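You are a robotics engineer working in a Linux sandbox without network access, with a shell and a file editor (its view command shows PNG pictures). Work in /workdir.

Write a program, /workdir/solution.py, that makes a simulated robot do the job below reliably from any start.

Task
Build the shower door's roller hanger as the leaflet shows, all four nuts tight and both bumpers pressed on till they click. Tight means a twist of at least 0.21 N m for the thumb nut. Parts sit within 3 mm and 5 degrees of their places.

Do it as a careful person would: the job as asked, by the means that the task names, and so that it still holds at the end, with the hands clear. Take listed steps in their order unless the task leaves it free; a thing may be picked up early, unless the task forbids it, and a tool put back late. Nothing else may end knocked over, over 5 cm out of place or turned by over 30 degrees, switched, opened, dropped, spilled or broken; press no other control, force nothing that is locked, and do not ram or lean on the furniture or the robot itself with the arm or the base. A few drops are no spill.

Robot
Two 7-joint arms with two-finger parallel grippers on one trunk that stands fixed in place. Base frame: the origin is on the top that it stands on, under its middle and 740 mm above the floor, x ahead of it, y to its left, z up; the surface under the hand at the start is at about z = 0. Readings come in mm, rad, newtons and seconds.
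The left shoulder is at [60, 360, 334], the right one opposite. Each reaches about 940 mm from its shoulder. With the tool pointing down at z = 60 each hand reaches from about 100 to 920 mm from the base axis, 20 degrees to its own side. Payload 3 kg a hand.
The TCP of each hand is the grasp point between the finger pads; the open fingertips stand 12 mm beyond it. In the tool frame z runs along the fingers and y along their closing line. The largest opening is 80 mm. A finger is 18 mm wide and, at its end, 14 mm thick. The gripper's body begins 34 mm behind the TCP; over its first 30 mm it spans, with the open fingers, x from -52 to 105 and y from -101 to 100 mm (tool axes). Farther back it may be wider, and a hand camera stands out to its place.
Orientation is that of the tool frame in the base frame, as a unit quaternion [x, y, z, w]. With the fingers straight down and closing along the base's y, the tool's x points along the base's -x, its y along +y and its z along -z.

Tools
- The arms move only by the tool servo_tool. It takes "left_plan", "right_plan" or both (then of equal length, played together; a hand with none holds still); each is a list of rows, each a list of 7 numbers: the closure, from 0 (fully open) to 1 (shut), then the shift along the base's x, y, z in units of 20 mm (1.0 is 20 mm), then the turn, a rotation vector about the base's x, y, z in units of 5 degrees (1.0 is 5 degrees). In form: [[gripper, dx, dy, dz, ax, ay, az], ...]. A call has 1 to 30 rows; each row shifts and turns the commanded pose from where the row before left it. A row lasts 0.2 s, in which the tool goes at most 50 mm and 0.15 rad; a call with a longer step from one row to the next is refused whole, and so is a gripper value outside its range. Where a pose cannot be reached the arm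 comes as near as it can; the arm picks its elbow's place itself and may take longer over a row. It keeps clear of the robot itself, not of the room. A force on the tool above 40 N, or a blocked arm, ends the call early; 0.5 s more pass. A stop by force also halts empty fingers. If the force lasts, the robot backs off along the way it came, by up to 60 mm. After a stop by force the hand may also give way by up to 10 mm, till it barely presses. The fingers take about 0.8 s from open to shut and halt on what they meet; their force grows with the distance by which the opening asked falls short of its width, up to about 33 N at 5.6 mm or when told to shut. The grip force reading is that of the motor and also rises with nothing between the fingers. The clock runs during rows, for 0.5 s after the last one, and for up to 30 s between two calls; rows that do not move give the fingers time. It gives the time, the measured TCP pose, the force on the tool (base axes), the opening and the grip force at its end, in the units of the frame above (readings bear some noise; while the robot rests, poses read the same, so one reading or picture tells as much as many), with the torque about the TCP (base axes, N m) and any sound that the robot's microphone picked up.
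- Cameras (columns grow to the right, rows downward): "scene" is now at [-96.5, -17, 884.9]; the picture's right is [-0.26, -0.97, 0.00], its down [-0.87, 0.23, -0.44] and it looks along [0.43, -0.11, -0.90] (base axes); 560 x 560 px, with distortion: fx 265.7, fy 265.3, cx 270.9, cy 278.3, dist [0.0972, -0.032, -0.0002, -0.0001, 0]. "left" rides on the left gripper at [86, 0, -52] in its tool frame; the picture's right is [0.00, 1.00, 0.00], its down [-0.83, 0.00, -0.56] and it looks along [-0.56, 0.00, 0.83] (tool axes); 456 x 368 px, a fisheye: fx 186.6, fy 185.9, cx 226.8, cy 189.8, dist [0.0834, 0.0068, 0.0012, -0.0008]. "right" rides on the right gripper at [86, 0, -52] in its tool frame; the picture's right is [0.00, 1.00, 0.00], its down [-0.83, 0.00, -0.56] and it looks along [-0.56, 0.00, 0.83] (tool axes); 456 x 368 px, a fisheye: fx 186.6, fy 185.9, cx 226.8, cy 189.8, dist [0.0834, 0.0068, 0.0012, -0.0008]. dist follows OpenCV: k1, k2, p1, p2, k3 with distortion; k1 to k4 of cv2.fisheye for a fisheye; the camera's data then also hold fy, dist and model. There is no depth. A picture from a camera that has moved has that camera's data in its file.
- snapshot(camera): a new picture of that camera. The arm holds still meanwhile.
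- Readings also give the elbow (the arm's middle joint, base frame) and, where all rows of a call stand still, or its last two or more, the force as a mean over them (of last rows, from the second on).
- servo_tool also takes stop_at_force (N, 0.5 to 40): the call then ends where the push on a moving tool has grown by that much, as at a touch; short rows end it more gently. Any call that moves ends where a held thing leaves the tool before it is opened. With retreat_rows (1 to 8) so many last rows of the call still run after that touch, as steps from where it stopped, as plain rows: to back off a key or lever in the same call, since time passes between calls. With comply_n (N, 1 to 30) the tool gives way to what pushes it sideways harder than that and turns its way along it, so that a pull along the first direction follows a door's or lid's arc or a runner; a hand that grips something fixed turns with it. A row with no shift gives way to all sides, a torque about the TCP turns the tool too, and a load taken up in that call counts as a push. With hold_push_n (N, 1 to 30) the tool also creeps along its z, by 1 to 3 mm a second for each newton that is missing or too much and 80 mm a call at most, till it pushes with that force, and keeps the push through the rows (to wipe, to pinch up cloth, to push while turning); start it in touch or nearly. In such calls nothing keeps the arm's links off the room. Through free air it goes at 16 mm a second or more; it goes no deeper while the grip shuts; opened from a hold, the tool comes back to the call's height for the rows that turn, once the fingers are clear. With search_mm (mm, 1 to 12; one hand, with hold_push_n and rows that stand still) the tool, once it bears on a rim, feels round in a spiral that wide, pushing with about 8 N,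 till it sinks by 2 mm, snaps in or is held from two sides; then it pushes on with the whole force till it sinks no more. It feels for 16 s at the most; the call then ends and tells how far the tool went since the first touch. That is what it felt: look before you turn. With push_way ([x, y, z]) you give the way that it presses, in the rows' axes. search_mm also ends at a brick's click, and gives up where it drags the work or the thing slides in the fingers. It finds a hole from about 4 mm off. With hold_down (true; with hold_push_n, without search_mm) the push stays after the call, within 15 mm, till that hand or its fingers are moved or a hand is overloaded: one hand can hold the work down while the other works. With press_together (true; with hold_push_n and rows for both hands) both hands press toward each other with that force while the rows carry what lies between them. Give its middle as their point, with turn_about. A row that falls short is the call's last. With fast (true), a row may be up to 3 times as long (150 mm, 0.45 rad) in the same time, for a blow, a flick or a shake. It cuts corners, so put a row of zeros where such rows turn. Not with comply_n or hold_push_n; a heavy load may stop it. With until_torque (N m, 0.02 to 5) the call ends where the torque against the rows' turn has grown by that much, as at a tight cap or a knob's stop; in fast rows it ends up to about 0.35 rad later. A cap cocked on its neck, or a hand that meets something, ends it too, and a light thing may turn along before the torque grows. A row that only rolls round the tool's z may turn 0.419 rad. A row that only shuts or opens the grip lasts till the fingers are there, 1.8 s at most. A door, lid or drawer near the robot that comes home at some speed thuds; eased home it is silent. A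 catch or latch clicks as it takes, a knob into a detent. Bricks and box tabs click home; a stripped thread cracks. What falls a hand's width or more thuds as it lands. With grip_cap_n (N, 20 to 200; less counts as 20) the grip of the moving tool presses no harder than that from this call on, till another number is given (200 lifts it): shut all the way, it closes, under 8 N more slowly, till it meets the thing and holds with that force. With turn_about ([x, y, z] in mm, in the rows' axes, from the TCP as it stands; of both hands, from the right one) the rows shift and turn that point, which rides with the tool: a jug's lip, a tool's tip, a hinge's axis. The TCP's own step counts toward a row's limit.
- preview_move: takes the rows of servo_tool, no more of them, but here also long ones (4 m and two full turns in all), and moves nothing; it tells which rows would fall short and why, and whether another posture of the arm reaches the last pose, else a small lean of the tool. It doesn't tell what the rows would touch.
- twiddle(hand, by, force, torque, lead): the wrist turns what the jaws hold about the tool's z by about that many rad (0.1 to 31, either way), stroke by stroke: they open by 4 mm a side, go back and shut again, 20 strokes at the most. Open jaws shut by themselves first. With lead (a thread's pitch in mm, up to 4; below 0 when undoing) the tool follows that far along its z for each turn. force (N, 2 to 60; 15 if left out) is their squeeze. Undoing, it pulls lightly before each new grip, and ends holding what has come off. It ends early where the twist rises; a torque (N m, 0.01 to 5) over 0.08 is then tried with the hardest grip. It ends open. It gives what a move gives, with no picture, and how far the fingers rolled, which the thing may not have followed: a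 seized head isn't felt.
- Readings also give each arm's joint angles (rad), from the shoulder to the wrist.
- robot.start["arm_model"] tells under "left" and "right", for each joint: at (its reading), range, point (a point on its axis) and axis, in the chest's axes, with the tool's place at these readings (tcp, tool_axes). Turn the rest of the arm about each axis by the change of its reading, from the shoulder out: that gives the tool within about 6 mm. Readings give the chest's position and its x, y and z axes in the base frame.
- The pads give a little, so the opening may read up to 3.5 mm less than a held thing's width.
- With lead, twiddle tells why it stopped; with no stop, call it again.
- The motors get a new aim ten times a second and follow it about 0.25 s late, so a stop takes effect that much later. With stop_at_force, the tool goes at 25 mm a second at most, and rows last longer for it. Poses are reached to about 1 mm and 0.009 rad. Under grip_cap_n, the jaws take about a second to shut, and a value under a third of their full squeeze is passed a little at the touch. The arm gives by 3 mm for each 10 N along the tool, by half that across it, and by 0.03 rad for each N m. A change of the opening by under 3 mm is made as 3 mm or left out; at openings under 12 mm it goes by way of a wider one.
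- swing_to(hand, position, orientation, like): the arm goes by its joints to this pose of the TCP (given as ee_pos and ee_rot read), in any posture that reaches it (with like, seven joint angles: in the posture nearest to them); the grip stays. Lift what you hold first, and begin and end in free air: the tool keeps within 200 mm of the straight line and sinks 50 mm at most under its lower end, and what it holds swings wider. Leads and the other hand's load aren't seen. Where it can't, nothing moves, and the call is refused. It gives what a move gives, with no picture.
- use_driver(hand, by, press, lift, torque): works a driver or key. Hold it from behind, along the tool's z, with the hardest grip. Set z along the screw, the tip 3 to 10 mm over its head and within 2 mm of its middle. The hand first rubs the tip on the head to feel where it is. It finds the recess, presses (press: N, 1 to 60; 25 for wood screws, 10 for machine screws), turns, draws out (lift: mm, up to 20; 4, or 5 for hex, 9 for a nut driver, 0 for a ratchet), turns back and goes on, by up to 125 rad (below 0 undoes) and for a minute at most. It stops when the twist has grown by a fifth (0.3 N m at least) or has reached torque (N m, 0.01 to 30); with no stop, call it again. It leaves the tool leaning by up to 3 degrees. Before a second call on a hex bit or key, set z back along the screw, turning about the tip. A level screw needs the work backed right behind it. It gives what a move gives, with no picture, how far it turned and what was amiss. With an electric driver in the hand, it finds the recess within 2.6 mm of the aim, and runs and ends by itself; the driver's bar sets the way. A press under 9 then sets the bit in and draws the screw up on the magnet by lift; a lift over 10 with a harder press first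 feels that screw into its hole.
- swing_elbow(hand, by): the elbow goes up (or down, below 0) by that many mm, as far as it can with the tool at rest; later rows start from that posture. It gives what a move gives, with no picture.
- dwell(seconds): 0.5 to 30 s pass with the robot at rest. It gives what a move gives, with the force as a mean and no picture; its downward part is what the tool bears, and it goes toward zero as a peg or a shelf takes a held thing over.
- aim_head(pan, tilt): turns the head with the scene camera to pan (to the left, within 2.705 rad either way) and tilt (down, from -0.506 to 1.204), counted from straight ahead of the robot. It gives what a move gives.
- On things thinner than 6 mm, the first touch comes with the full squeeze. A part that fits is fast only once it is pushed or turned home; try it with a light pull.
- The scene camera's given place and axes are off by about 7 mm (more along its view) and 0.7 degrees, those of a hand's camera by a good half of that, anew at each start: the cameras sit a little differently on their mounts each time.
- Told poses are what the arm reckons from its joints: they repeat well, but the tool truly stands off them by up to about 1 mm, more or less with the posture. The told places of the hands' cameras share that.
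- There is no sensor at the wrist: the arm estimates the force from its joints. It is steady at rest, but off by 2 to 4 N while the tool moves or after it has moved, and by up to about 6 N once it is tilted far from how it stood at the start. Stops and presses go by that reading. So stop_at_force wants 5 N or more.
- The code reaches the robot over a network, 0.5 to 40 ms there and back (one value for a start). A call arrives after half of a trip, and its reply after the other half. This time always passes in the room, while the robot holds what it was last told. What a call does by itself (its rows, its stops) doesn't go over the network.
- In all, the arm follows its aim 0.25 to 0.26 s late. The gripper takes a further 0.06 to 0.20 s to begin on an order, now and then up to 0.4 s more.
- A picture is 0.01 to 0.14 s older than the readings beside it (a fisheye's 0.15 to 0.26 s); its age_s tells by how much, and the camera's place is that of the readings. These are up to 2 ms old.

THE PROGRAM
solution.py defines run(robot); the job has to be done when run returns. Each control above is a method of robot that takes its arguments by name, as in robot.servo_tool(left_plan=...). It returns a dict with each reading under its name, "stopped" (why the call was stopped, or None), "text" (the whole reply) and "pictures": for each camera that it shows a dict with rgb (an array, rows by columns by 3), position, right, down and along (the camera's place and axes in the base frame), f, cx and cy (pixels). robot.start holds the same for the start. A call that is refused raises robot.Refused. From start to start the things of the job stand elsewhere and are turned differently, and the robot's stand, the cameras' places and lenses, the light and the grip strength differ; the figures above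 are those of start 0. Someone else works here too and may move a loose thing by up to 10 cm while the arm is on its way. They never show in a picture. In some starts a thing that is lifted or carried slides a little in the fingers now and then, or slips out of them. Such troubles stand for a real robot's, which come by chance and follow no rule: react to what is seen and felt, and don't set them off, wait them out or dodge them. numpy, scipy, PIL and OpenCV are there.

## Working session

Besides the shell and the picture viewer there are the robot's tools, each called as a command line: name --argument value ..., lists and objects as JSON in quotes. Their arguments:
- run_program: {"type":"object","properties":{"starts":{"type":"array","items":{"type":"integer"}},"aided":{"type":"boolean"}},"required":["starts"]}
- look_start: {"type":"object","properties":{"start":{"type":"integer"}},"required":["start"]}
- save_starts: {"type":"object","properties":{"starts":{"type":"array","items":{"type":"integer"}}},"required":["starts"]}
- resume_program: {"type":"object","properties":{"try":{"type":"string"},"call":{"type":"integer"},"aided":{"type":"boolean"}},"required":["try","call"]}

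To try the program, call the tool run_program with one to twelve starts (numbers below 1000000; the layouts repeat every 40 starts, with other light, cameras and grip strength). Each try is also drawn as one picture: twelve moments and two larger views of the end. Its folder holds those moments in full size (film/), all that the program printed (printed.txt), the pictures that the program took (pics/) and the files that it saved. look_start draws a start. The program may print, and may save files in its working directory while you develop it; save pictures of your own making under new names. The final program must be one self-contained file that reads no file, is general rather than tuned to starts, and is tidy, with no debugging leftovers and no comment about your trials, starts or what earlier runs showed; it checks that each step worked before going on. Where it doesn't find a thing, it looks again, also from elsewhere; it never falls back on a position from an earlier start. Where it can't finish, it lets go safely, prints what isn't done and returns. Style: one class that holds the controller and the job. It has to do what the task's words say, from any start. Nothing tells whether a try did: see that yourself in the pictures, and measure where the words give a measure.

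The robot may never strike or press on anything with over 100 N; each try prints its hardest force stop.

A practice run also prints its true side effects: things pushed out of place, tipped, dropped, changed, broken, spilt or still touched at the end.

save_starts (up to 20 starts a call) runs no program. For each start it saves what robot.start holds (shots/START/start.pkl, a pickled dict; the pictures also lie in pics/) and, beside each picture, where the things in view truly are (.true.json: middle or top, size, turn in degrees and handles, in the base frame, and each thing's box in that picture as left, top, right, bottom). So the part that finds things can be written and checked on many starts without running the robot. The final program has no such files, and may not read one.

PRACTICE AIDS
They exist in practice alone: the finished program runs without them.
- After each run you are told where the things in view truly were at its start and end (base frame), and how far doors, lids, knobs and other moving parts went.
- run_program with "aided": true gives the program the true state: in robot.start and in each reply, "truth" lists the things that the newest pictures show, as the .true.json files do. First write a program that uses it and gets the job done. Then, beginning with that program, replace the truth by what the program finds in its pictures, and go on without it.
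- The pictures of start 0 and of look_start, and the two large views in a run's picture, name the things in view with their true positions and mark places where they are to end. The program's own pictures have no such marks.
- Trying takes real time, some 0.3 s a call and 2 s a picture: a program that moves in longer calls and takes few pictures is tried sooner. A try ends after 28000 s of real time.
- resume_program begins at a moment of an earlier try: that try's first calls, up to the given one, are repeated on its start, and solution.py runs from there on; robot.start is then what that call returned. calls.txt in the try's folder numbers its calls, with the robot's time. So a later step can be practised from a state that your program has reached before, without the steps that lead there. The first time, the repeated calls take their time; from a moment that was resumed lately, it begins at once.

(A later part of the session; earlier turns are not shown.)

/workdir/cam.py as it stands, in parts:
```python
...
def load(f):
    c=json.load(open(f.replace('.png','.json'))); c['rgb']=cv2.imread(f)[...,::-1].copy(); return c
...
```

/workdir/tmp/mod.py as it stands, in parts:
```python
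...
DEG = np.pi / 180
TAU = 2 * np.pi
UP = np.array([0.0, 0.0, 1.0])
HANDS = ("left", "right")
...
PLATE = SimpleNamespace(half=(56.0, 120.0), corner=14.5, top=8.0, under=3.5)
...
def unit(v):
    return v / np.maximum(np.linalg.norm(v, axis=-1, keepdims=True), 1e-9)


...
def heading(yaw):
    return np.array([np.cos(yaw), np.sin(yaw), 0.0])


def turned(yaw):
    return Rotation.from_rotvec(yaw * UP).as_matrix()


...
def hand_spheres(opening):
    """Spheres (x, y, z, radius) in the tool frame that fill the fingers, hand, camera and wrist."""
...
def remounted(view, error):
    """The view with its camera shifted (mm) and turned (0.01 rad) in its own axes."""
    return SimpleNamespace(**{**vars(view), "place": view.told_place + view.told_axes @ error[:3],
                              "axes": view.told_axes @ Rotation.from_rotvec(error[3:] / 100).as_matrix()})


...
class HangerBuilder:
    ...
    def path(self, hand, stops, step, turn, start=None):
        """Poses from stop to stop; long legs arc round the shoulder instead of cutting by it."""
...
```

```bash
cd /workdir; cat tmp/platefit.py; cat tmp/t2.py; cat tmp/collect.py; cat tmp/m.py; cat cam.py
```

```text
import sys; sys.path.insert(0,'/workdir')
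from cam import *
from scipy.spatial.transform import Rotation as Rot
L=lambda n,h='left': pickle.load(open(f'runs/007_start0/{n}.pkl','rb'))['pictures'][h]
def corr(c,d):
    M=np.stack([c['right'],c['down'],c['along']],1); M=Rot.from_matrix(M).as_matrix()
    c=dict(c); c['position']=c['position']+M@d[:3]; M=M@Rot.from_rotvec(np.array(d[3:6])/100).as_matrix()
    c['right'],c['down'],c['along']=M.T; return c
def outline(a,b,r):
    P=[];N=[]
    for s in np.linspace(-1,1,40):
        for g in (1,-1): P.append((g*a,s*(b-r)));N.append((g,0))
    for s in np.linspace(-1,1,16):
        for g in (1,-1): P.append((s*(a-r),g*b));N.append((0,g))
    for t in (np.arange(24)+.5)*np.pi/12:
        n=np.array([np.cos(t),np.sin(t)]); P.append(np.sign(n)*[a-r,b-r]+r*n);N.append(n)
    return np.array(P),np.array(N)
def model(x,c):
    P,N=outline(*x[3:6]); R=np.array([[np.cos(x[2]),-np.sin(x[2])],[np.sin(x[2]),np.cos(x[2])]])
    P=P@R.T+x[:2];N=N@R.T
    near=((c['position'][:2]-P)*N).sum(1)>0
    return np.c_[P,np.where(near,0,x[6])],np.c_[N,0*N[:,0]],near
names=[f'plate{i}' for i in range(13)]
V=[L(n) for n in names]; np.set_printoptions(suppress=True,linewidth=150)
for v in V:
    for k in ('position','right','down','along'): v[k]=np.array(v[k])
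x=np.array([331,-52,0,56,122,14,5,0]+[0]*6,float)
for it,rng in enumerate([8,6,4,3,2,2]):
    obs=[]
    for v in V:
        c=corr(v,x[8:]); P,N,near=model(x,c); u=project(c,P); t=project(c,P+np.cross([0,0,1],N)*.1)-u; n=np.c_[t[:,1],-t[:,0]]; n/=np.linalg.norm(n,axis=1)[:,None]
        n*=np.sign(((project(c,P+N*.1)-u)*n).sum(1))[:,None]
        s=np.arange(-rng-1,rng+1.01,.25); g=cv2.GaussianBlur(v['rgb'].astype(np.float32).mean(2),(0,0),.8)
        m=(u[:,None]+s[None,:,None]*n[:,None]).astype(np.float32); pr=cv2.remap(g,m[...,0],m[...,1],cv2.INTER_CUBIC)
        d=pr[:,4:]-pr[:,:-4]; k=d[:,1:-1].argmax(1)+1; i=np.arange(len(k)); a,b,e=d[i,k-1],d[i,k],d[i,k+1]
        off=s[2:-2][k]+.25*np.clip(.5*(a-e)/(a-2*b+e-1e-9),-1,1)
        ok=(b>8)&(np.hypot(u[:,0]-228,u[:,1]-184)<205)&(u[:,1]>5)&(u[:,1]<240)&(pr[:,0]<75)
        obs.append((ok,u+off[:,None]*n,n,near))
    def res(x):
        out=[]
        for v,(ok,q,n,near) in zip(V,obs):
            c=corr(v,x[8:]); P,_,_=model(x,c); out.append((((project(c,P)-q)*n).sum(1)+x[7])[ok])
        return out
    r=least_squares(lambda x:np.concatenate(res(x)),x,loss='soft_l1',f_scale=.3); x=r.x
    print(x.round(2),np.median(np.abs(r.fun)).round(3))
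print([np.median(np.abs(a)).round(2) for a in res(x)])
print('near/far',[ (np.mean(a[o[3][o[0]]]).round(2),np.mean(a[~o[3][o[0]]]).round(2)) for a,o in zip(res(x),obs) if o[3][o[0]].any()])
pickle.dump(x,open('tmp/x0.pkl','wb'))
import sys,pickle,time; sys.path.insert(0,'tmp'); sys.path.insert(0,'.')
from mod import *
import json
def boxes_kernel(boxes,yaw,step):
    reach=int(max(np.hypot(abs(x)+a,abs(y)+b) for x,y,a,b,_ in boxes)/step)+1
    gx,gy=np.mgrid[-reach:reach+1,-reach:reach+1]*step; u=gx*np.cos(yaw)+gy*np.sin(yaw); v=gy*np.cos(yaw)-gx*np.sin(yaw)
    k=0
    for x,y,a,b,w in boxes:
        m=np.clip((a-np.abs(u-x))/step+.5,0,1)*np.clip((b-np.abs(v-y))/step+.5,0,1); k=k+w*m/m.sum()
    return k.astype(np.float32)
def find(pic):
    v=remounted(make_view(pic),np.zeros(6)); step=4
    X,Y=np.mgrid[-100:800:step,-700:700:step]; P=np.stack([X,Y,0*X+8],-1)
    lg=sample(v.log,project(v,P)); d=lg-np.median(lg[50:130,70:270].reshape(-1,3),0)
    L=d.mean(2); W=d[...,0]-d[...,2]
    cool=np.clip(-W/0.06-1,-1,1).astype(np.float32); best=(-9,)
    for yaw in np.arange(-24,25,1.5)*DEG:
        k=boxes_kernel([(12,0,12,210,.3),(40,0,40,210,.2),(-12,0,12,210,-.3),(25,230,25,15,-.1),(25,-230,25,15,-.1)],yaw,step)
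        s=cv2.filter2D(cool,-1,k); s[X<380]=-9; i=np.unravel_index(s.argmax(),s.shape)
        best=max(best,(s[i],X[i],Y[i],yaw))
    return np.array(best[1:]),best[0]
if __name__=='__main__':
  for i in range(40):
    s=pickle.load(open(f'shots/{i}/start.pkl','rb')); (x,y,yaw),sc=find(s['pictures']['scene'])
    T=[(t['centre'],t['yaw']+90) for c in('scene','left','right') for t in json.load(open(f'shots/{i}/pics/000_{c}.true.json'))['things'] if t['name']=='leaflet']
    print(i,round(sc,2),round(x+97*np.cos(yaw)),round(y+97*np.sin(yaw)),round(yaw/DEG),T[:1])

import pickle,time
def boxes_kernel(boxes,yaw,step):
    reach=int(max(np.hypot(abs(x)+a,abs(y)+b) for x,y,a,b,_ in boxes)/step)+1
    gx,gy=np.mgrid[-reach:reach+1,-reach:reach+1]*step; u=gx*np.cos(yaw)+gy*np.sin(yaw); v=gy*np.cos(yaw)-gx*np.sin(yaw)
    k=0
    for x,y,a,b,w in boxes:
        m=np.clip((a-np.abs(u-x))/step+.5,0,1)*np.clip((b-np.abs(v-y))/step+.5,0,1); k=k+w*m/m.sum()
    return k.astype(np.float32)
def find(pic):
    v=remounted(make_view(pic),np.zeros(6)); step=4
    X,Y=np.mgrid[-100:800:step,-700:700:step]; P=np.stack([X,Y,0*X+8],-1)
    lg=sample(v.log,project(v,P)); d=lg-np.median(lg[50:130,70:270].reshape(-1,3),0)
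    L=d.mean(2); W=d[...,0]-d[...,2]
    cool=np.clip(-W/0.06-1,-1,1).astype(np.float32); best=(-9,)
    for yaw in np.arange(-24,25,1.5)*DEG:
        k=boxes_kernel([(12,0,12,210,.3),(40,0,40,210,.2),(-12,0,12,210,-.3),(25,230,25,15,-.1),(25,-230,25,15,-.1)],yaw,step)
        s=cv2.filter2D(cool,-1,k); s[X<380]=-9; i=np.unravel_index(s.argmax(),s.shape)
        best=max(best,(s[i],X[i],Y[i],yaw))
    return np.array(best[1:]),best[0]

DIM={'axle bush':(11,20,20,15),'door roller':(25,16,14,50),'thick washer':(13.5,23,29,27),'thumb nut':(14,12,14,28),'pane sleeve':(9,10,13,18),'end bumper':(11,18,14,18),'gasket strip':(16,16,23,32),'clamp bar':(16,18,22,32)}
def run(robot):
    b=HangerBuilder(robot); b.spread_arms()
    b.call('aim_head',pan=0,tilt=1.15); T={}
    def shot(c,name,**k):
        if c!='scene': b.call('dwell',seconds=.5)
        r=robot.snapshot(camera=c); p=r['pictures'][c]
        for t in r['truth']:
            for key in [key for key in T if key[0]==t['name'] and np.hypot(key[1]-t['centre'][0],key[2]-t['centre'][1])<15]: del T[key]
            T[(t['name'],*t['centre'][:2])]=t
        pickle.dump(dict(pictures={c:p},truth=r.get('truth'),reading={k:v for k,v in b.reading.items() if k.startswith(c) or k=='t'},**k),open(name+'.pkl','wb')); return p
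    c=shot('scene','scene'); v=remounted(make_view(c),np.zeros(6))
    X,Y=np.meshgrid(np.arange(150,450,2.),np.arange(-400,450,2.),indexing='ij')
    g=sample(v.log,project(v,np.stack([X,Y,0*X+8],-1))).mean(2); g=cv2.boxFilter(g,-1,(120,56)); i=np.unravel_index(g.argmin(),g.shape); plate=np.array([X[i],Y[i]])
    b.leaflet,sc=find(c); print('plate',plate,'leaflet',b.leaflet.round(2),round(float(sc),2))
    none=np.zeros((0,7)); log=[]
    ob=b.objection
    def objection(hand,stops):
        r=ob(hand,stops); g=b.clearance(hand,np.array(stops[-2:]),80 if not hasattr(b,'op') else b.op)
        log.append((hand,np.array(stops),r,g.robot,g.slack,b.joints(hand),b.pose(hand))); return r
    b.objection=objection
    for hand in HANDS:
        side=1 if hand=='left' else -1
        def look(place,name):
            P=b.poses_at(hand,place,np.arange(24)*15*DEG,[20*DEG]); P=shifted(P,-tool_axes(P)@CAMERA_AT)
            o=b.approach(b.options(hand,P[:,None],80,none,0.3*np.abs(P[:,3]-b.pose(hand)[3])))
            if o: shot(hand,hand+'_'+name)
            else: print('no view',hand,name)
        look((230,side*560,260),'s0'); look((400,side*370,260),'s1'); look((380,side*120,260),'s2'); look((170,-side*130,260),'s3')
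        e=b.easy_yaw(hand,plate)
        for k,(dy,back) in enumerate([(-side*-1.3,0),(0,-40),(-side*1.3,0)]):
            P=np.array([*plate,110,e+dy+side*.5,0]); P=shifted(P,heading(P[3])*(20-back))
            ok=b.travel(hand,[P],80)
            if ok: shot(hand,f'{hand}_c{k}')
            else: print('no cal',hand,k)
    b.stands=[SimpleNamespace(prism=prism(plate,0,(56,120),3,8))]+[SimpleNamespace(prism=prism(plate+[x,s*y],0,(0,0),8,z)) for x,y,z in((26,70,44),(-34,45,39),(-34,103,18)) for s in(1,-1)]
    for t in T.values():
        if t['name'] in DIM:
            r,top,gz,w=DIM[t['name']]; half=(54,0) if t['size'][0]>100 else (0,0)
            b.things.append(SimpleNamespace(t=t,prism=prism(t['centre'],t['yaw']*DEG,half,r,top)))
    for n,th in enumerate(sorted(b.things,key=lambda th:th.t['centre'][1])):
        t=th.t; r,top,gz,w=DIM[t['name']]; op=min(80,w+16); b.op=op; log0=len(log); t0=time.process_time()
        yaws=np.arange(24)*15*DEG if t['name'] not in('end bumper','gasket strip','clamp bar') else t['yaw']*DEG+np.array([0,np.pi])
        if t['name']=='end bumper': yaws=yaws[[n%2]]
        for leans in([0],[15,-15,30,-30,45]):
            opts=[]
            for hand in HANDS:
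                P=b.poses_at(hand,[*t['centre'][:2],gz],yaws,np.array(leans)*DEG); P[:,2]=np.where(P[:,4]==0,gz,max(gz,16))
                opts+=b.options(hand,np.stack([backed(P,45),P],1),op,b.obstacles([th]),2*np.abs(P[:,4])+.2*np.abs(P[:,3]-b.pose(hand)[3]))
            o=b.approach(opts,lambda o:b.set_opening(o.hand,op))
            if o: break
        print(t['name'],t['centre'][:2],len(opts),'prev',len(log)-log0,None if o is None else (o.hand,(o.stops[0][3:]/DEG).round(),round(o.cost,1)),'cpu',round(time.process_time()-t0,1))
        if o: shot(o.hand,'part%d'%n,target=t)
    pickle.dump((log,list(T.values())),open('log.pkl','wb'))
import sys,pickle,cv2,numpy as np
def sheet(fs,out,cols=3,h='left',scale=1.0):
    ims=[]
    for f in fs:
        if f.endswith('.pkl'):
            p=pickle.load(open(f,'rb'))['pictures']; im=list(p.values())[0]['rgb'][...,::-1].copy()
        else: im=cv2.imread(f)
        if scale!=1: im=cv2.resize(im,None,fx=scale,fy=scale,interpolation=cv2.INTER_CUBIC)
        cv2.putText(im,f.split('/')[-1],(3,14),0,.5,(0,0,255),1); ims.append(im)
    H=max(i.shape[0] for i in ims);W=max(i.shape[1] for i in ims)
    ims=[cv2.copyMakeBorder(i,0,H-i.shape[0],0,W-i.shape[1],0) for i in ims]
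    while len(ims)%cols: ims.append(np.zeros_like(ims[0]))
    cv2.imwrite(out,np.vstack([np.hstack(ims[i:i+cols]) for i in range(0,len(ims),cols)]))
if __name__=='__main__': sheet(sys.argv[4:],sys.argv[1],int(sys.argv[2]),scale=float(sys.argv[3]))
import numpy as np, cv2, json, pickle
def project(c, P):
    P=np.asarray(P,float); d=P-np.asarray(c['position'])
    x=d@np.asarray(c['right']); y=d@np.asarray(c['down']); z=d@np.asarray(c['along'])
    k=c['dist']
    if c['model']=='fisheye':
        r=np.hypot(x,y); th=np.arctan2(r,z); t2=th*th
        td=th*(1+t2*(k[0]+t2*(k[1]+t2*(k[2]+t2*k[3]))))
        s=td/np.maximum(r,1e-9); u=x*s; v=y*s
    else:
        z=np.maximum(z,1e-3); a=x/z;b=y/z; r2=a*a+b*b; s=1+r2*(k[0]+r2*(k[1]+r2*k[4]))
        u=a*s+2*k[2]*a*b+k[3]*(r2+2*a*a); v=b*s+k[2]*(r2+2*b*b)+2*k[3]*a*b
    return np.stack([c['cx']+c['f']*u,c['cy']+c['fy']*v],-1)
def plane(c,o,ex,ey,w,h,res):
    u,v=np.meshgrid((np.arange(int(w/res))+.5)*res-w/2,(np.arange(int(h/res))+.5)*res-h/2)
    P=np.asarray(o,float)+u[...,None]*np.asarray(ex,float)+v[...,None]*np.asarray(ey,float)
    m=project(c,P).astype(np.float32)
    return cv2.remap(c['rgb'],m[...,0],m[...,1],cv2.INTER_CUBIC)
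def load(f):
    c=json.load(open(f.replace('.png','.json'))); c['rgb']=cv2.imread(f)[...,::-1].copy(); return c
def save(f,im): cv2.imwrite(f,np.ascontiguousarray(im[...,::-1]))
from scipy.optimize import least_squares
def tri(obs,x0):
    r=least_squares(lambda P: np.concatenate([project(c,P)-np.array(uv) for c,uv in obs]),np.array(x0,float))
    return r.x.round(1), np.abs(r.fun).max().round(1)
```

View /workdir/start0/pics/000_scene.png

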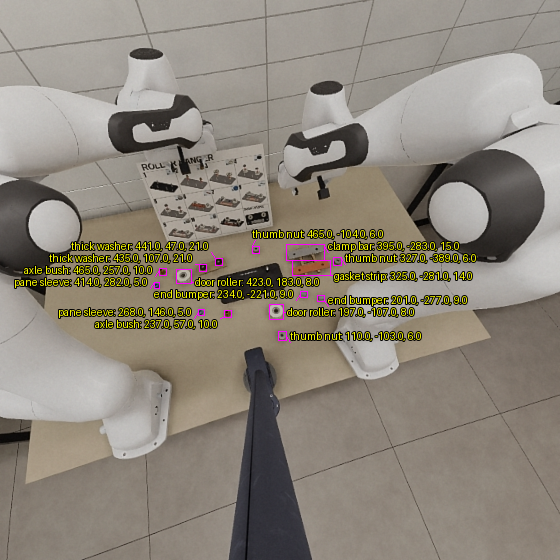

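```bash
cd /workdir; python3 tmp/m.py tmp/a.png 4 1 runs/013_start52/part{0,1,2,3,4,5,6,7,8,9,10,11}.pkl; python3 tmp/m.py tmp/b.png 4 1 runs/013_start45/{left,right}_s{0,1,2,3}.pkl runs/013_start45/left_c{0,1,2}.pkl; python3 -c "
import pickle
d=pickle.load(open('runs/013_start52/part3.pkl','rb'));print(d['target']);print(d['reading'].keys()); p=list(d['pictures'].values())[0]; print({k:v for k,v in p.items() if k!='rgb'})"
```

```text
Traceback (most recent call last):
  File "/workdir/tmp/m.py", line 14, in <module>
    if __name__=='__main__': sheet(sys.argv[4:],sys.argv[1],int(sys.argv[2]),scale=float(sys.argv[3]))
                             ~~~~~^^^^^^^^^^^^^^^^^^^^^^^^^^^^^^^^^^^^^^^^^^^^^^^^^^^^^^^^^^^^^^^^^^^^
  File "/workdir/tmp/m.py", line 6, in sheet
    p=pickle.load(open(f,'rb'))['pictures']; im=list(p.values())[0]['rgb'][...,::-1].copy()
                  ~~~~^^^^^^^^
FileNotFoundError: [Errno 2] No such file or directory: 'runs/013_start52/part3.pkl'
Traceback (most recent call last):
  File "<string>", line 3, in <module>
    d=pickle.load(open('runs/013_start52/part3.pkl','rb'));print(d['target']);print(d['reading'].keys()); p=list(d['pictures'].values())[0]; print({k:v for k,v in p.items() if k!='rgb'})
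                  ~~~~^^^^^^^^^^^^^^^^^^^^^^^^^^^^^^^^^^^
FileNotFoundError: [Errno 2] No such file or directory: 'runs/013_start52/part3.pkl'
```

View /workdir/tmp/a.png

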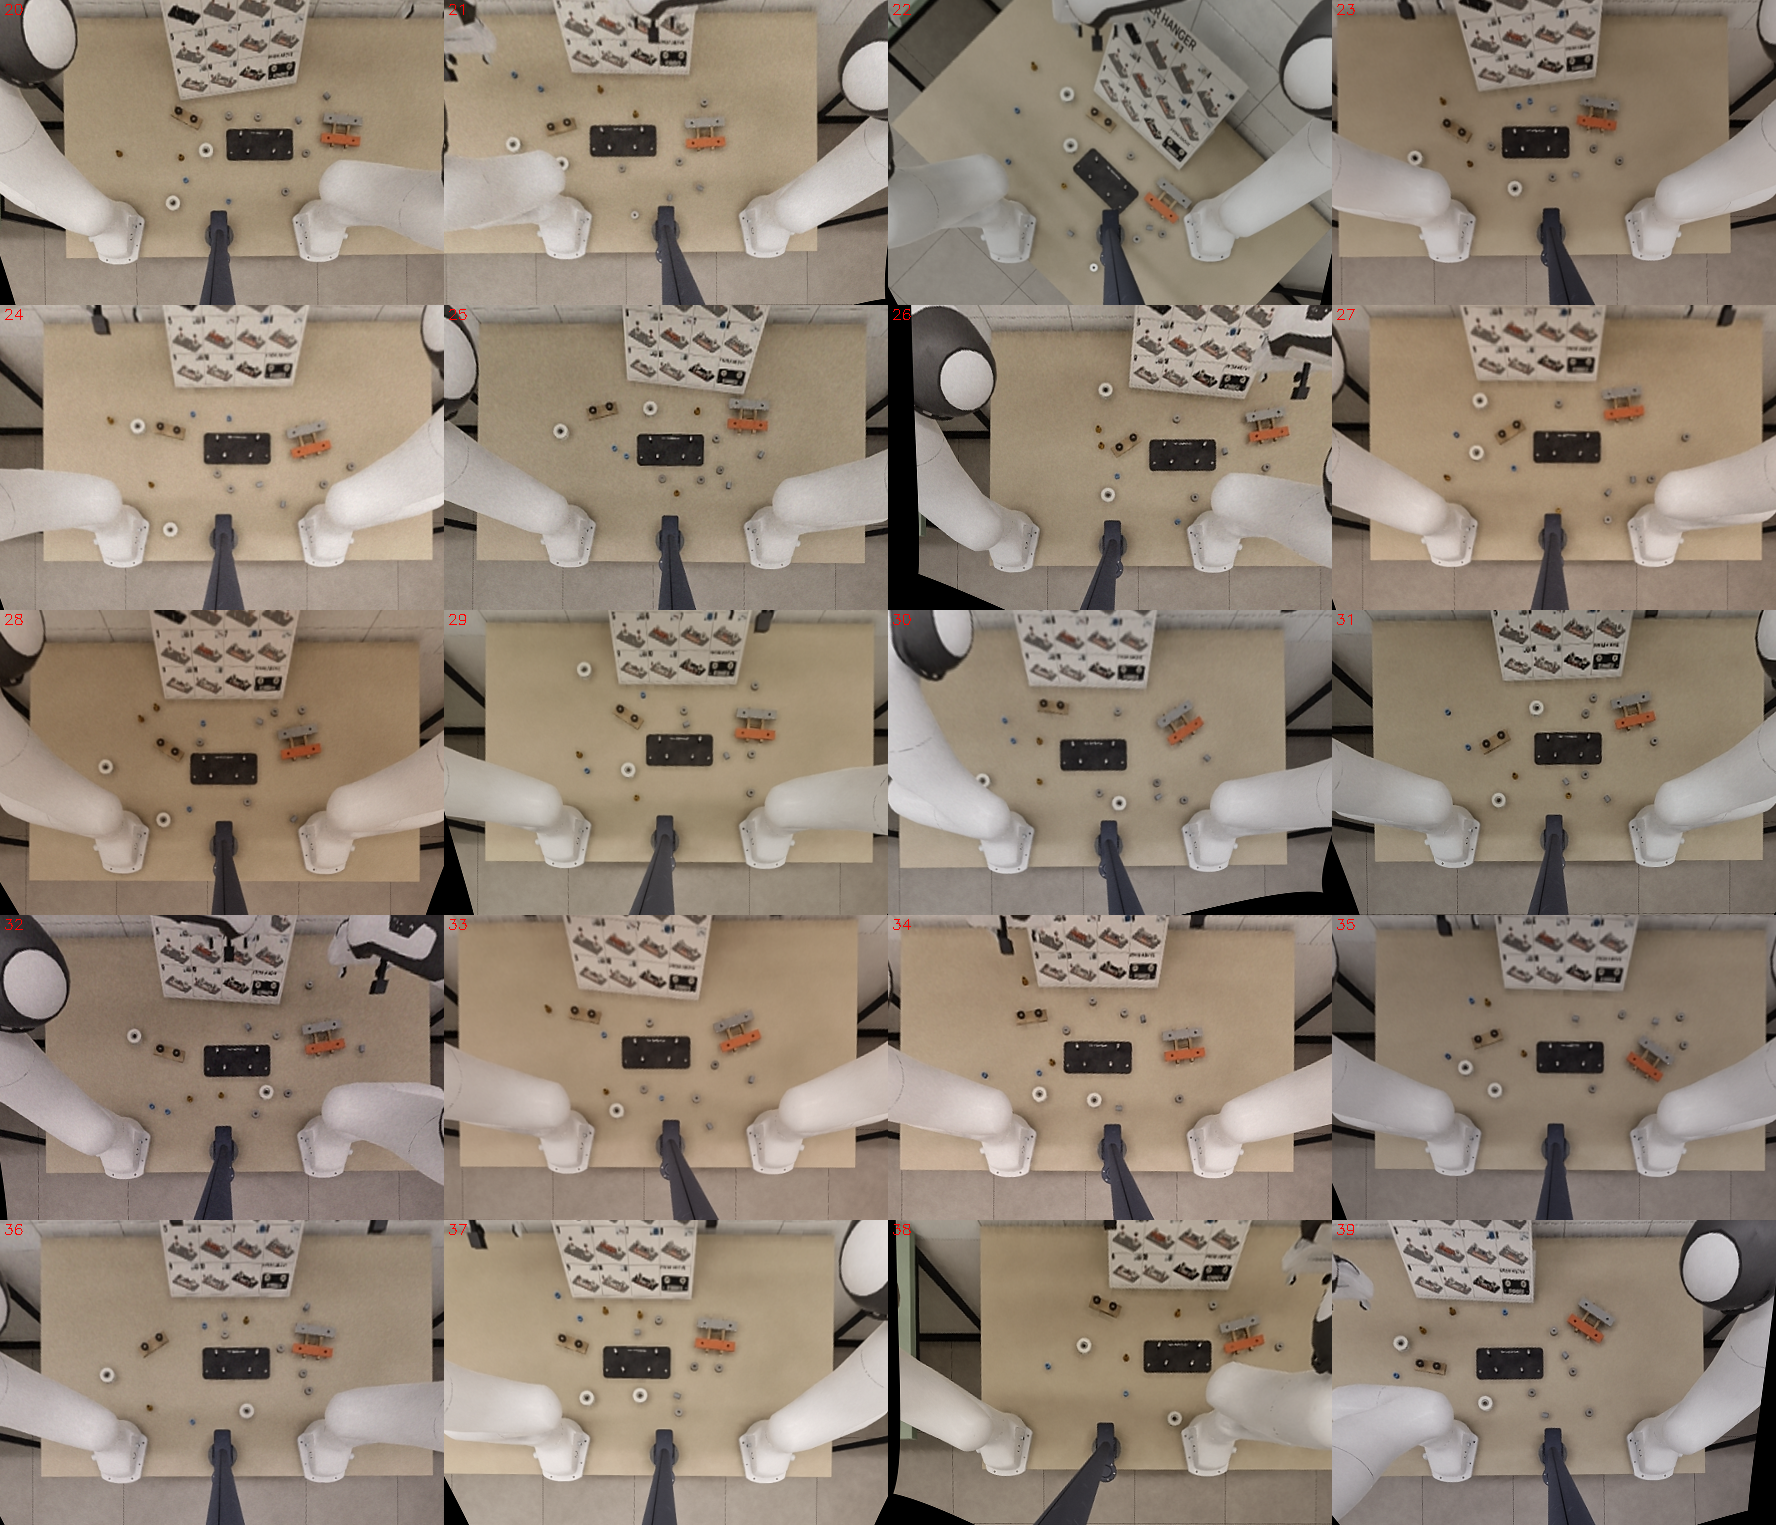

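View /workdir/tmp/b.png

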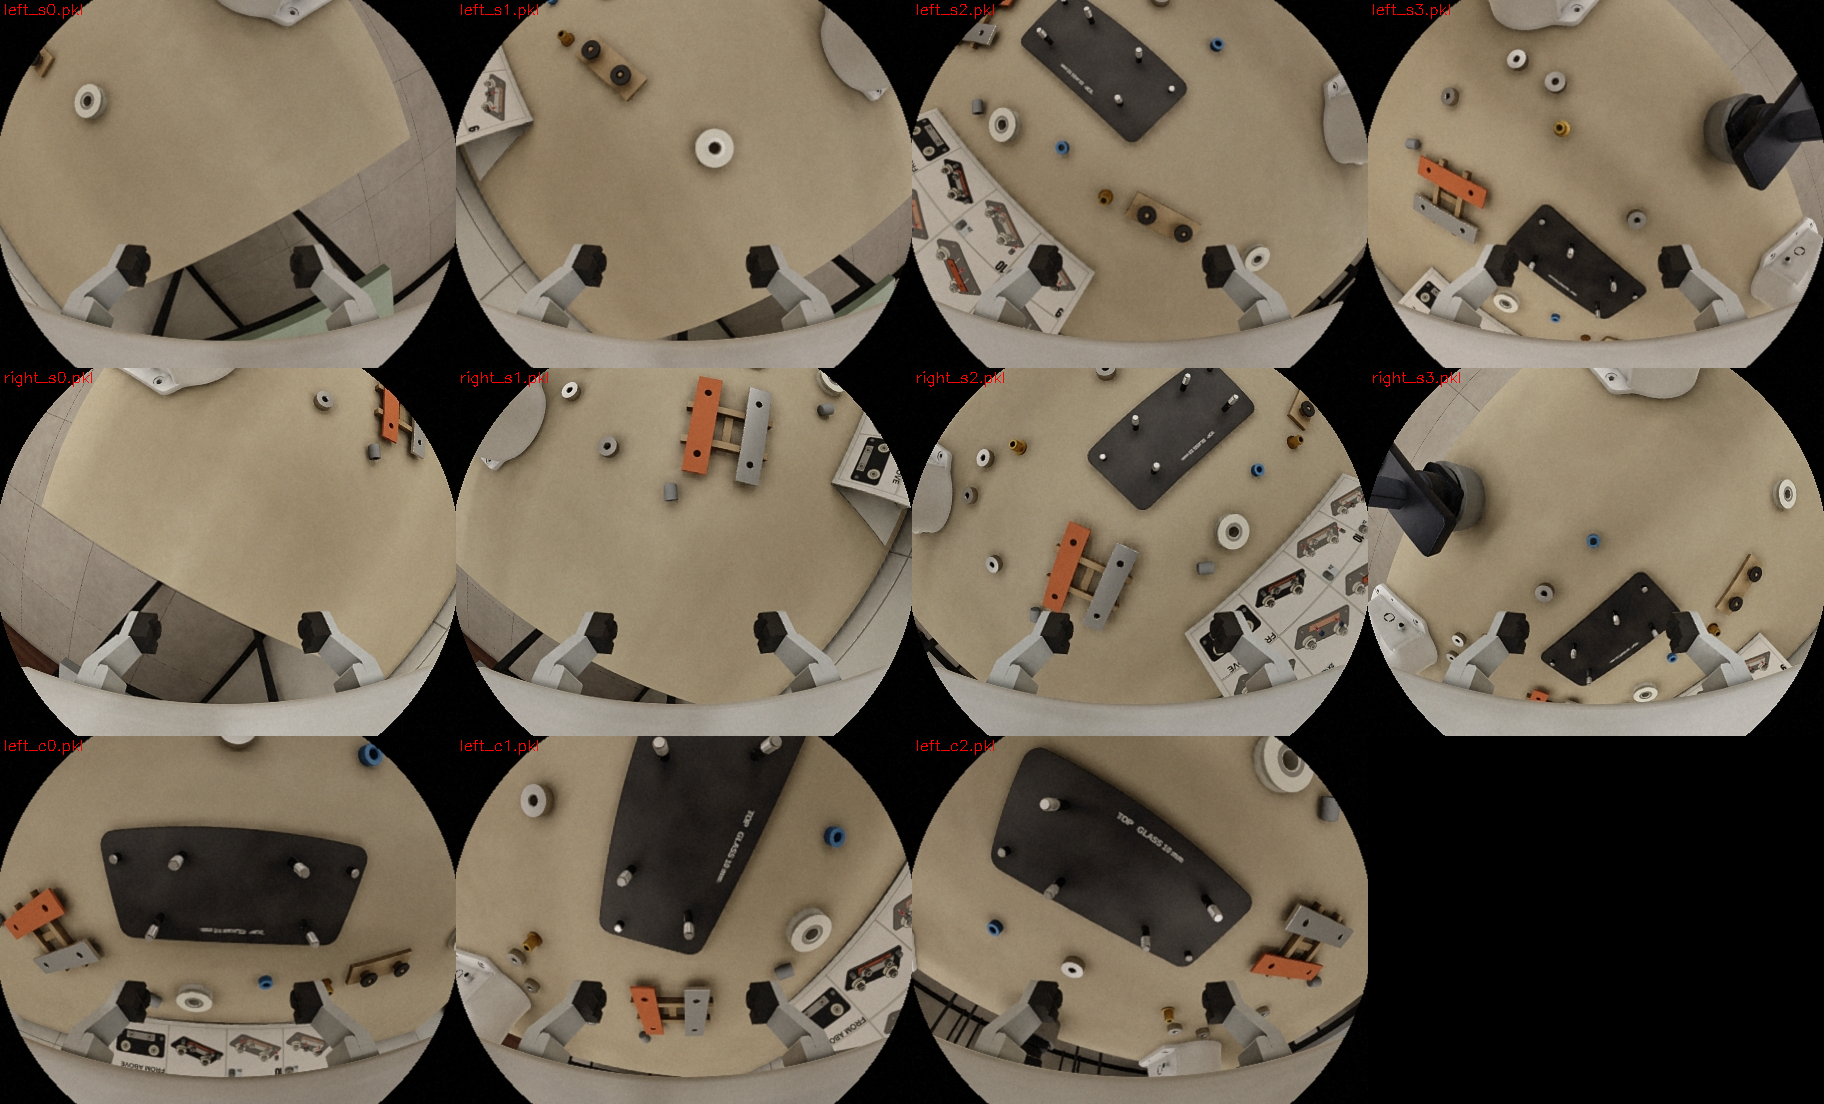

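```bash
cd /workdir; python3 tmp/m.py tmp/a.png 4 1 $(ls runs/013_start45/part*.pkl | head -16); python3 -c "
import pickle
d=pickle.load(open('runs/013_start45/part3.pkl','rb'));print(d['target']);print(d['reading'].keys()); p=list(d['pictures'].values())[0]; print({k:v for k,v in p.items() if k!='rgb'})"
```

```text
{'name': 'gasket strip', 'centre': [361.0, -254.0, 14.0], 'size': [140.0, 32.0, 4.0], 'yaw': -70.0, 'tilt': 0, 'foot_top_z': [12.0, 16.0]}
dict_keys(['t', 'left_ee_pos', 'left_ee_rot', 'left_wrist_force', 'left_ft_torque', 'left_gripper_width', 'left_grasp_force', 'left_joint angles', 'left_elbow', "left joints allow a turn about the tool's z of", 'left_mean force'])
{'position': array([ 330.3, -173.4,  119.7]), 'right': array([0.9381, 0.3463, 0.0054]), 'down': array([ 0.2834, -0.7763,  0.563 ]), 'along': array([ 0.1992, -0.5266, -0.8264]), 'f': 186.6, 'cx': 226.8, 'cy': 189.8, 'fy': 185.9, 'dist': array([ 0.0834,  0.0068,  0.0012, -0.0008]), 'model': 'fisheye', 'age_s': 0.26}
```

View /workdir/tmp/a.png

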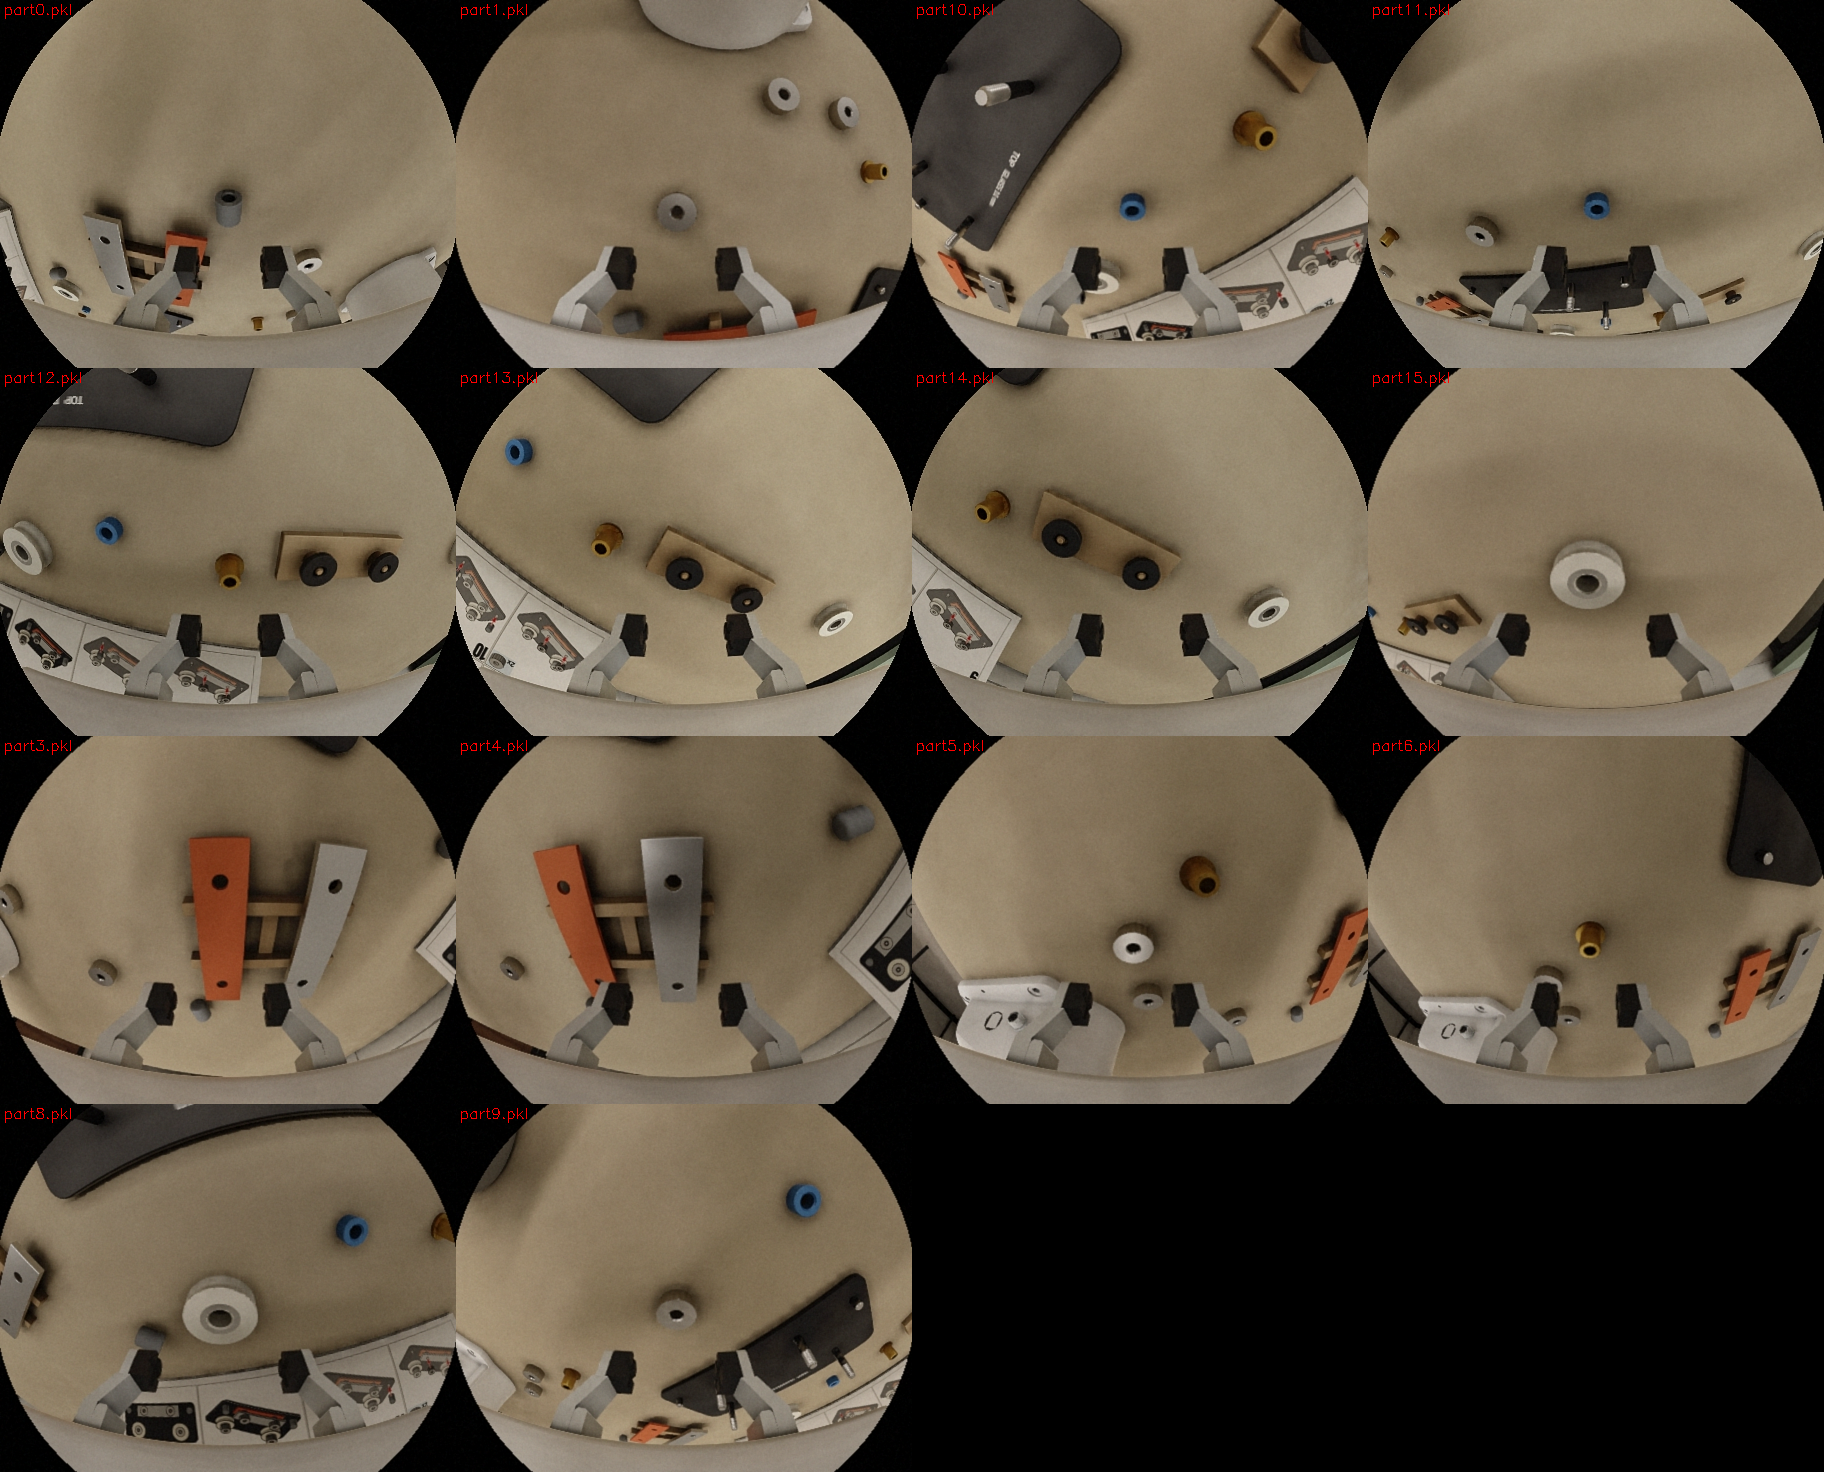

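```bash
cd /workdir; cat > src/a2_vision.py <<'EOF'
# ---------------------------------------------------------------------- pictures

def make_view(picture, blockers):
    """A picture made ready for measuring. Blockers are spheres (x, y, z, radius) that hide what is behind them."""
    axes = Rotation.from_matrix(np.column_stack([picture[key] for key in ("right", "down", "along")])).as_matrix()
    log = np.log(cv2.GaussianBlur(np.asarray(picture["rgb"], np.float32), (0, 0), 0.7) + 8)
    colour = log @ np.float32([[1 / 3, 1, 1], [1 / 3, 0, -1], [1 / 3, -1, 0]])
    gx, gy = (cv2.Sobel(colour, cv2.CV_32F, *order) / 8 for order in ((1, 0), (0, 1)))
    strongest = cv2.dilate((gx * gx + gy * gy).sum(-1), np.ones((3, 3), np.uint8))
    edges = np.dstack([(gx * gx - gy * gy).sum(-1), 2 * (gx * gy).sum(-1)]) / (strongest[..., None] + 0.03 ** 2)
    place = np.array(picture["position"], float)
    return SimpleNamespace(told_place=place, told_axes=axes, place=place, axes=axes, blockers=blockers,
                           fisheye=picture.get("model") == "fisheye", dist=np.array(picture.get("dist", np.zeros(5))),
                           focus=np.array([picture["f"], picture.get("fy", picture["f"])]),
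                           middle=np.array([picture["cx"], picture["cy"]]), colour=colour, edges=edges)


def remounted(view, error):
    """The view with its camera shifted (mm) and turned (0.01 rad) in its own axes."""
    return SimpleNamespace(**{**vars(view), "place": view.told_place + view.told_axes @ error[:3],
                              "axes": view.told_axes @ Rotation.from_rotvec(error[3:] / 100).as_matrix()})


def project(view, points):
    x, y, z = np.moveaxis((np.asarray(points, float) - view.place) @ view.axes, -1, 0)
    k = view.dist
    if view.fisheye:
        radius = np.maximum(np.hypot(x, y), 1e-9)
        angle = np.arctan2(radius, z)
        scale = angle * np.polyval([*k[3::-1], 1], angle ** 2) / radius
        u, v = x * scale, y * scale
    else:
        x, y = x / np.maximum(z, 1), y / np.maximum(z, 1)
        square = x * x + y * y
        scale = np.polyval([k[4], k[1], k[0], 1], np.minimum(square, 2.5))
        u = x * scale + 2 * k[2] * x * y + k[3] * (square + 2 * x * x)
        v = y * scale + 2 * k[3] * x * y + k[2] * (square + 2 * y * y)
    return np.stack([u, v], -1) * view.focus + view.middle


def sample(image, pixels, how=cv2.INTER_LINEAR):
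    count = pixels[..., 0].size
    flat = np.resize(pixels.astype(np.float32), (count // 1000 + 1, 1000, 2))
    return cv2.remap(image, flat, None, how).reshape(-1, image.shape[2])[:count].reshape(*pixels.shape[:-1], -1)


def in_sight(view, points):
    pixels, size = project(view, points), np.array(view.colour.shape[1::-1])
    framed = np.all((pixels > 5) & (pixels < size - 6), -1)
    if view.fisheye:
        framed &= np.linalg.norm(pixels - size / 2, axis=-1) < size[0] / 2 - 12
    rays, centres = points - view.place, view.blockers[:, :3] - view.place
    along = unit(rays) @ centres.T
    struck = (np.sum(centres ** 2, -1) - along ** 2 < view.blockers[:, 3] ** 2) & (along > 0)
    return framed & ~np.any(struck & (along < np.linalg.norm(rays, axis=-1, keepdims=True)), -1)


def contour(shape, places, axes, eye):
    """For each place of the shape: points on its edges, their directions and which of them face the eye."""
    local_eye = (eye - places) @ axes
    to_eye = local_eye[:, None] - shape.points
    facing = (shape.ends * to_eye[..., 2] > 0) | (np.sum(shape.normals * to_eye, -1) > 0)
    aside = unit(np.cross(local_eye, UP))[:, None]
    flanks = aside * shape.flanks[:, :1] + UP * shape.flanks[:, 1:]
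    points = np.concatenate([np.broadcast_to(shape.points, to_eye.shape), flanks], 1)
    tangents = np.vstack([shape.tangents, np.tile(UP, (len(shape.flanks), 1))])
    from_side = np.abs(unit(local_eye)[:, 2:]) < 0.9
    return (places[:, None] + points @ axes.T, tangents @ axes.T,
            np.hstack([facing, np.repeat(from_side, len(shape.flanks), 1)]))


def edge_match(view, shape, places, axes):
    """From 0 to 1: how well the picture's edges follow the shape's, at each of these places."""
    points, tangents, facing = contour(shape, places, axes, view.place)
    pixels = project(view, points)
    u, v = np.moveaxis(unit(project(view, points + 0.2 * tangents) - pixels), -1, 0)
    agreement = np.sum(sample(view.edges, pixels) * np.stack([v * v - u * u, -2 * u * v], -1), -1)
    return np.sum(agreement * facing, 1) / facing.sum(1)


def find_edges(view, points, outward, tangents, reach, darker=False):
    """Near each point: the pixel of the strongest edge that runs its way, the edge's normal and its strength."""
    pixels = project(view, points)
    normals = unit(project(view, points + 0.2 * tangents) - pixels)[:, ::-1] * [1, -1]
    normals *= np.where(np.sum((project(view, points + 0.2 * outward) - pixels) * normals, -1) < 0, -1, 1)[:, None]
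    steps = np.arange(-reach - 0.75, reach + 0.76, 0.25)
    profile = sample(view.colour, pixels[:, None] + steps[:, None] * normals[:, None], cv2.INTER_CUBIC)
    profile[..., 0] = np.exp(profile[..., 0] - profile[..., 0].max(1, keepdims=True))
    change = profile[:, 4:] - profile[:, :-4]
    change = change[..., 0] if darker else np.linalg.norm(change * [1, 0.5, 0.5], axis=-1)
    best = change[:, 1:-1].argmax(1) + 1
    before, peak, after = (change[np.arange(len(best)), best + step] for step in (-1, 0, 1))
    offset = steps[2:-2][best] + 0.125 * np.clip((after - before) / np.maximum(2 * peak - before - after, 1e-6), -2, 2)
    return pixels + offset[:, None] * normals, normals, np.where((peak >= before) & (peak >= after), peak, 0), profile
EOF
cat > src/a1_shapes.py <<'EOF'
# ---------------------------------------------------------------------- shapes

def rim(half, corner, spacing):
    """Points round a rectangle with rounded corners (or a circle), and their outward normals."""
    inner = np.array(half) - corner
    count = 4 * int(np.ceil(max(corner * TAU / spacing, 12) / 4)) if corner else 0
    normals = [heading(TAU * (k + 0.5) / count)[:2] for k in range(count)]
    points = [np.sign(normal) * inner + corner * normal for normal in normals]
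    for normal in np.array([[1, 0], [-1, 0], [0, 1], [0, -1]]):
        count = int(2 * inner @ np.abs(normal[::-1]) / spacing)
        points += [normal * half + normal[::-1] * inner * (2 * (k + 0.5) / count - 1) for k in range(count)]
        normals += [normal] * count
    return np.c_[points, np.zeros(len(points))], np.c_[normals, np.zeros(len(normals))]


def solid(layers, marks, spacing=2.5):
    """The edges of a stack of layers (half sizes, corner radius, bottom, top) about its middle.
    Marks are circles on its ends, such as holes: (x, radius, 1 for the top or -1 for the bottom)."""
    middle = layers[-1][3] / 2
    rings, flanks = [], []
    for half, corner, bottom, top in layers:
        points, normals = rim(half, corner, spacing)
        rings += [(points + UP * (z - middle), normals, normals, end) for z, end in ((bottom, -1), (top, 1))]
        if corner == max(half):
            flanks += [(side * corner, z - middle) for z in np.arange(bottom + 1.5, top - 1, spacing) for side in (1, -1)]
    for x, radius, end in marks:
        points, normals = rim((radius, radius), radius, spacing)
        rings.append((points + [x, 0, end * middle], normals, 0 * normals, end))
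    return SimpleNamespace(points=np.vstack([ring[0] for ring in rings]),
                           tangents=np.cross(UP, np.vstack([ring[1] for ring in rings])),
                           normals=np.vstack([ring[2] for ring in rings]),
                           ends=np.concatenate([np.full(len(ring[0]), ring[3]) for ring in rings]),
                           flanks=np.array(flanks).reshape(-1, 2))
EOF
cat > tmp/data.py <<'EOF'
import sys,pickle,glob,os,time; sys.path.insert(0,'/workdir/tmp')
os.system('cd /workdir; cat src/[a-y]*.py > tmp/mod.py')
from mod import *
np.set_printoptions(suppress=True,linewidth=170,precision=2)
RUNS=[r for r in sorted(glob.glob('/workdir/runs/01[23]_*')) if not r.endswith('62')]
def load(f):
    d=pickle.load(open(f,'rb')); (c,p),=d['pictures'].items(); r=d['reading']; B=np.zeros((0,4))
    if c!='scene':
        S=hand_spheres(r[c+'_gripper_width'])[:-6]; R=Rotation.from_quat(r[c+'_ee_rot']).as_matrix(); B=np.c_[r[c+'_ee_pos']+S[:,:3]@R.T,S[:,3]+2]
    v=make_view(p,B); v.cam=c; v.truth=d.get('truth'); v.target=d.get('target'); v.rgb=p['rgb']; v.reading=r; return v
EOF
cat > tmp/cal.py <<'EOF'
from data import *
RIM,OUT=rim(PLATE.half,PLATE.corner,5)
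def plate_edge(plate,eye,under=PLATE.under):
    R=turned(plate[3]); P=RIM@R.T+plate[:3]; N=OUT@R.T
    near=np.sum((eye-P)*N,1)>0
    return P+UP*np.where(near,under,PLATE.top)[:,None],N
def fit(views,plate,err,calib,reaches):
    x=np.r_[plate,err,0,PLATE.under]; x0=x.copy(); sig=np.r_[50,50,.01 if calib else .5,1,[4,4,4,1,1,1] if calib else [1e-3]*6,1,.001]
    for reach in reaches:
        obs=[]
        for v in views:
            c=remounted(v,x[4:10]); P,N=plate_edge(x,c.place,x[11]); q,n,s,pr=find_edges(c,P,N,np.cross(UP,N),reach,True)
            ok=in_sight(c,P)&(s>.08)&(pr[:,:,0].min(1)<.6); obs.append((ok,q,n))
        def res(x):
            out=[]
            for v,(ok,q,n) in zip(views,obs):
                c=remounted(v,x[4:10]); P,_=plate_edge(x,c.place,x[11]); out.append((np.sum((project(c,P)-q)*n,1)+x[10])[ok])
            return np.r_[np.concatenate(out),.5*(x-x0)/sig]
        r=least_squares(res,x,loss='cauchy' if reach<4 else 'soft_l1',f_scale=.4,x_scale=np.minimum(sig,1)); x=r.x
    return x,np.median(np.abs(r.fun)),len(r.fun)
if __name__=='__main__':
  CAL={}
  for run in RUNS:
    for h in HANDS:
        V=[load(f) for f in sorted(glob.glob(f'{run}/{h}_c*.pkl'))]
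        if not V: continue
        T=[t for v in V for t in v.truth if t['name']=='hanger plate'][0]
        x,m,n=fit(V,np.r_[T['centre'][:2],0,0],np.zeros(6),True,[9,6,3,2]); CAL[run,h]=x
        each=[fit([v],x[:4],x[4:10],False,[3,2])[0][:4]-x[:4] for v in V]
        print(run[-8:],h[0],len(V),x[:2]-T['centre'][:2],(x[3]/DEG).round(2),x[4:11],m.round(2),n,np.abs(each).max(0)[:3])
  pickle.dump(CAL,open('tmp/cal.pkl','wb'))
EOF
python3 tmp/cal.py
```

```text
Traceback (most recent call last):
  File "/workdir/tmp/cal.py", line 1, in <module>
    from data import *
  File "/workdir/tmp/data.py", line 3, in <module>
    from mod import *
  File "/workdir/tmp/mod.py", line 74, in <module>
    def sample(image, pixels, how=cv2.INTER_LINEAR):
                                  ^^^
NameError: name 'cv2' is not defined
```

```bash
cd /workdir; mv src/a_head.py src/a0_head.py; mv src/b_motion.py src/b0_motion.py; mv src/c_plan.py src/c0_plan.py; export LC_ALL=C; time python3 tmp/cal.py
```

```text
_start18 l 3 [0.08 0.57] -0.01 [-3.01  3.58  0.57 -0.52  0.44  0.57  0.01] 0.13 379 [0.05 0.16 0.28]Traceback (most recent call last):
  File "/workdir/tmp/cal.py", line 27, in <module>
    T=[t for v in V for t in v.truth if t['name']=='hanger plate'][0]
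      ~~~~~~~~~~~~~~~~~~~~~~~~~~~~~~~~~~~~~~~~~~~~~~~~~~~~~~~~~~~~^^^
IndexError: list index out of range

real	0m1.213s
user	0m0.885s
sys	0m0.185s
```

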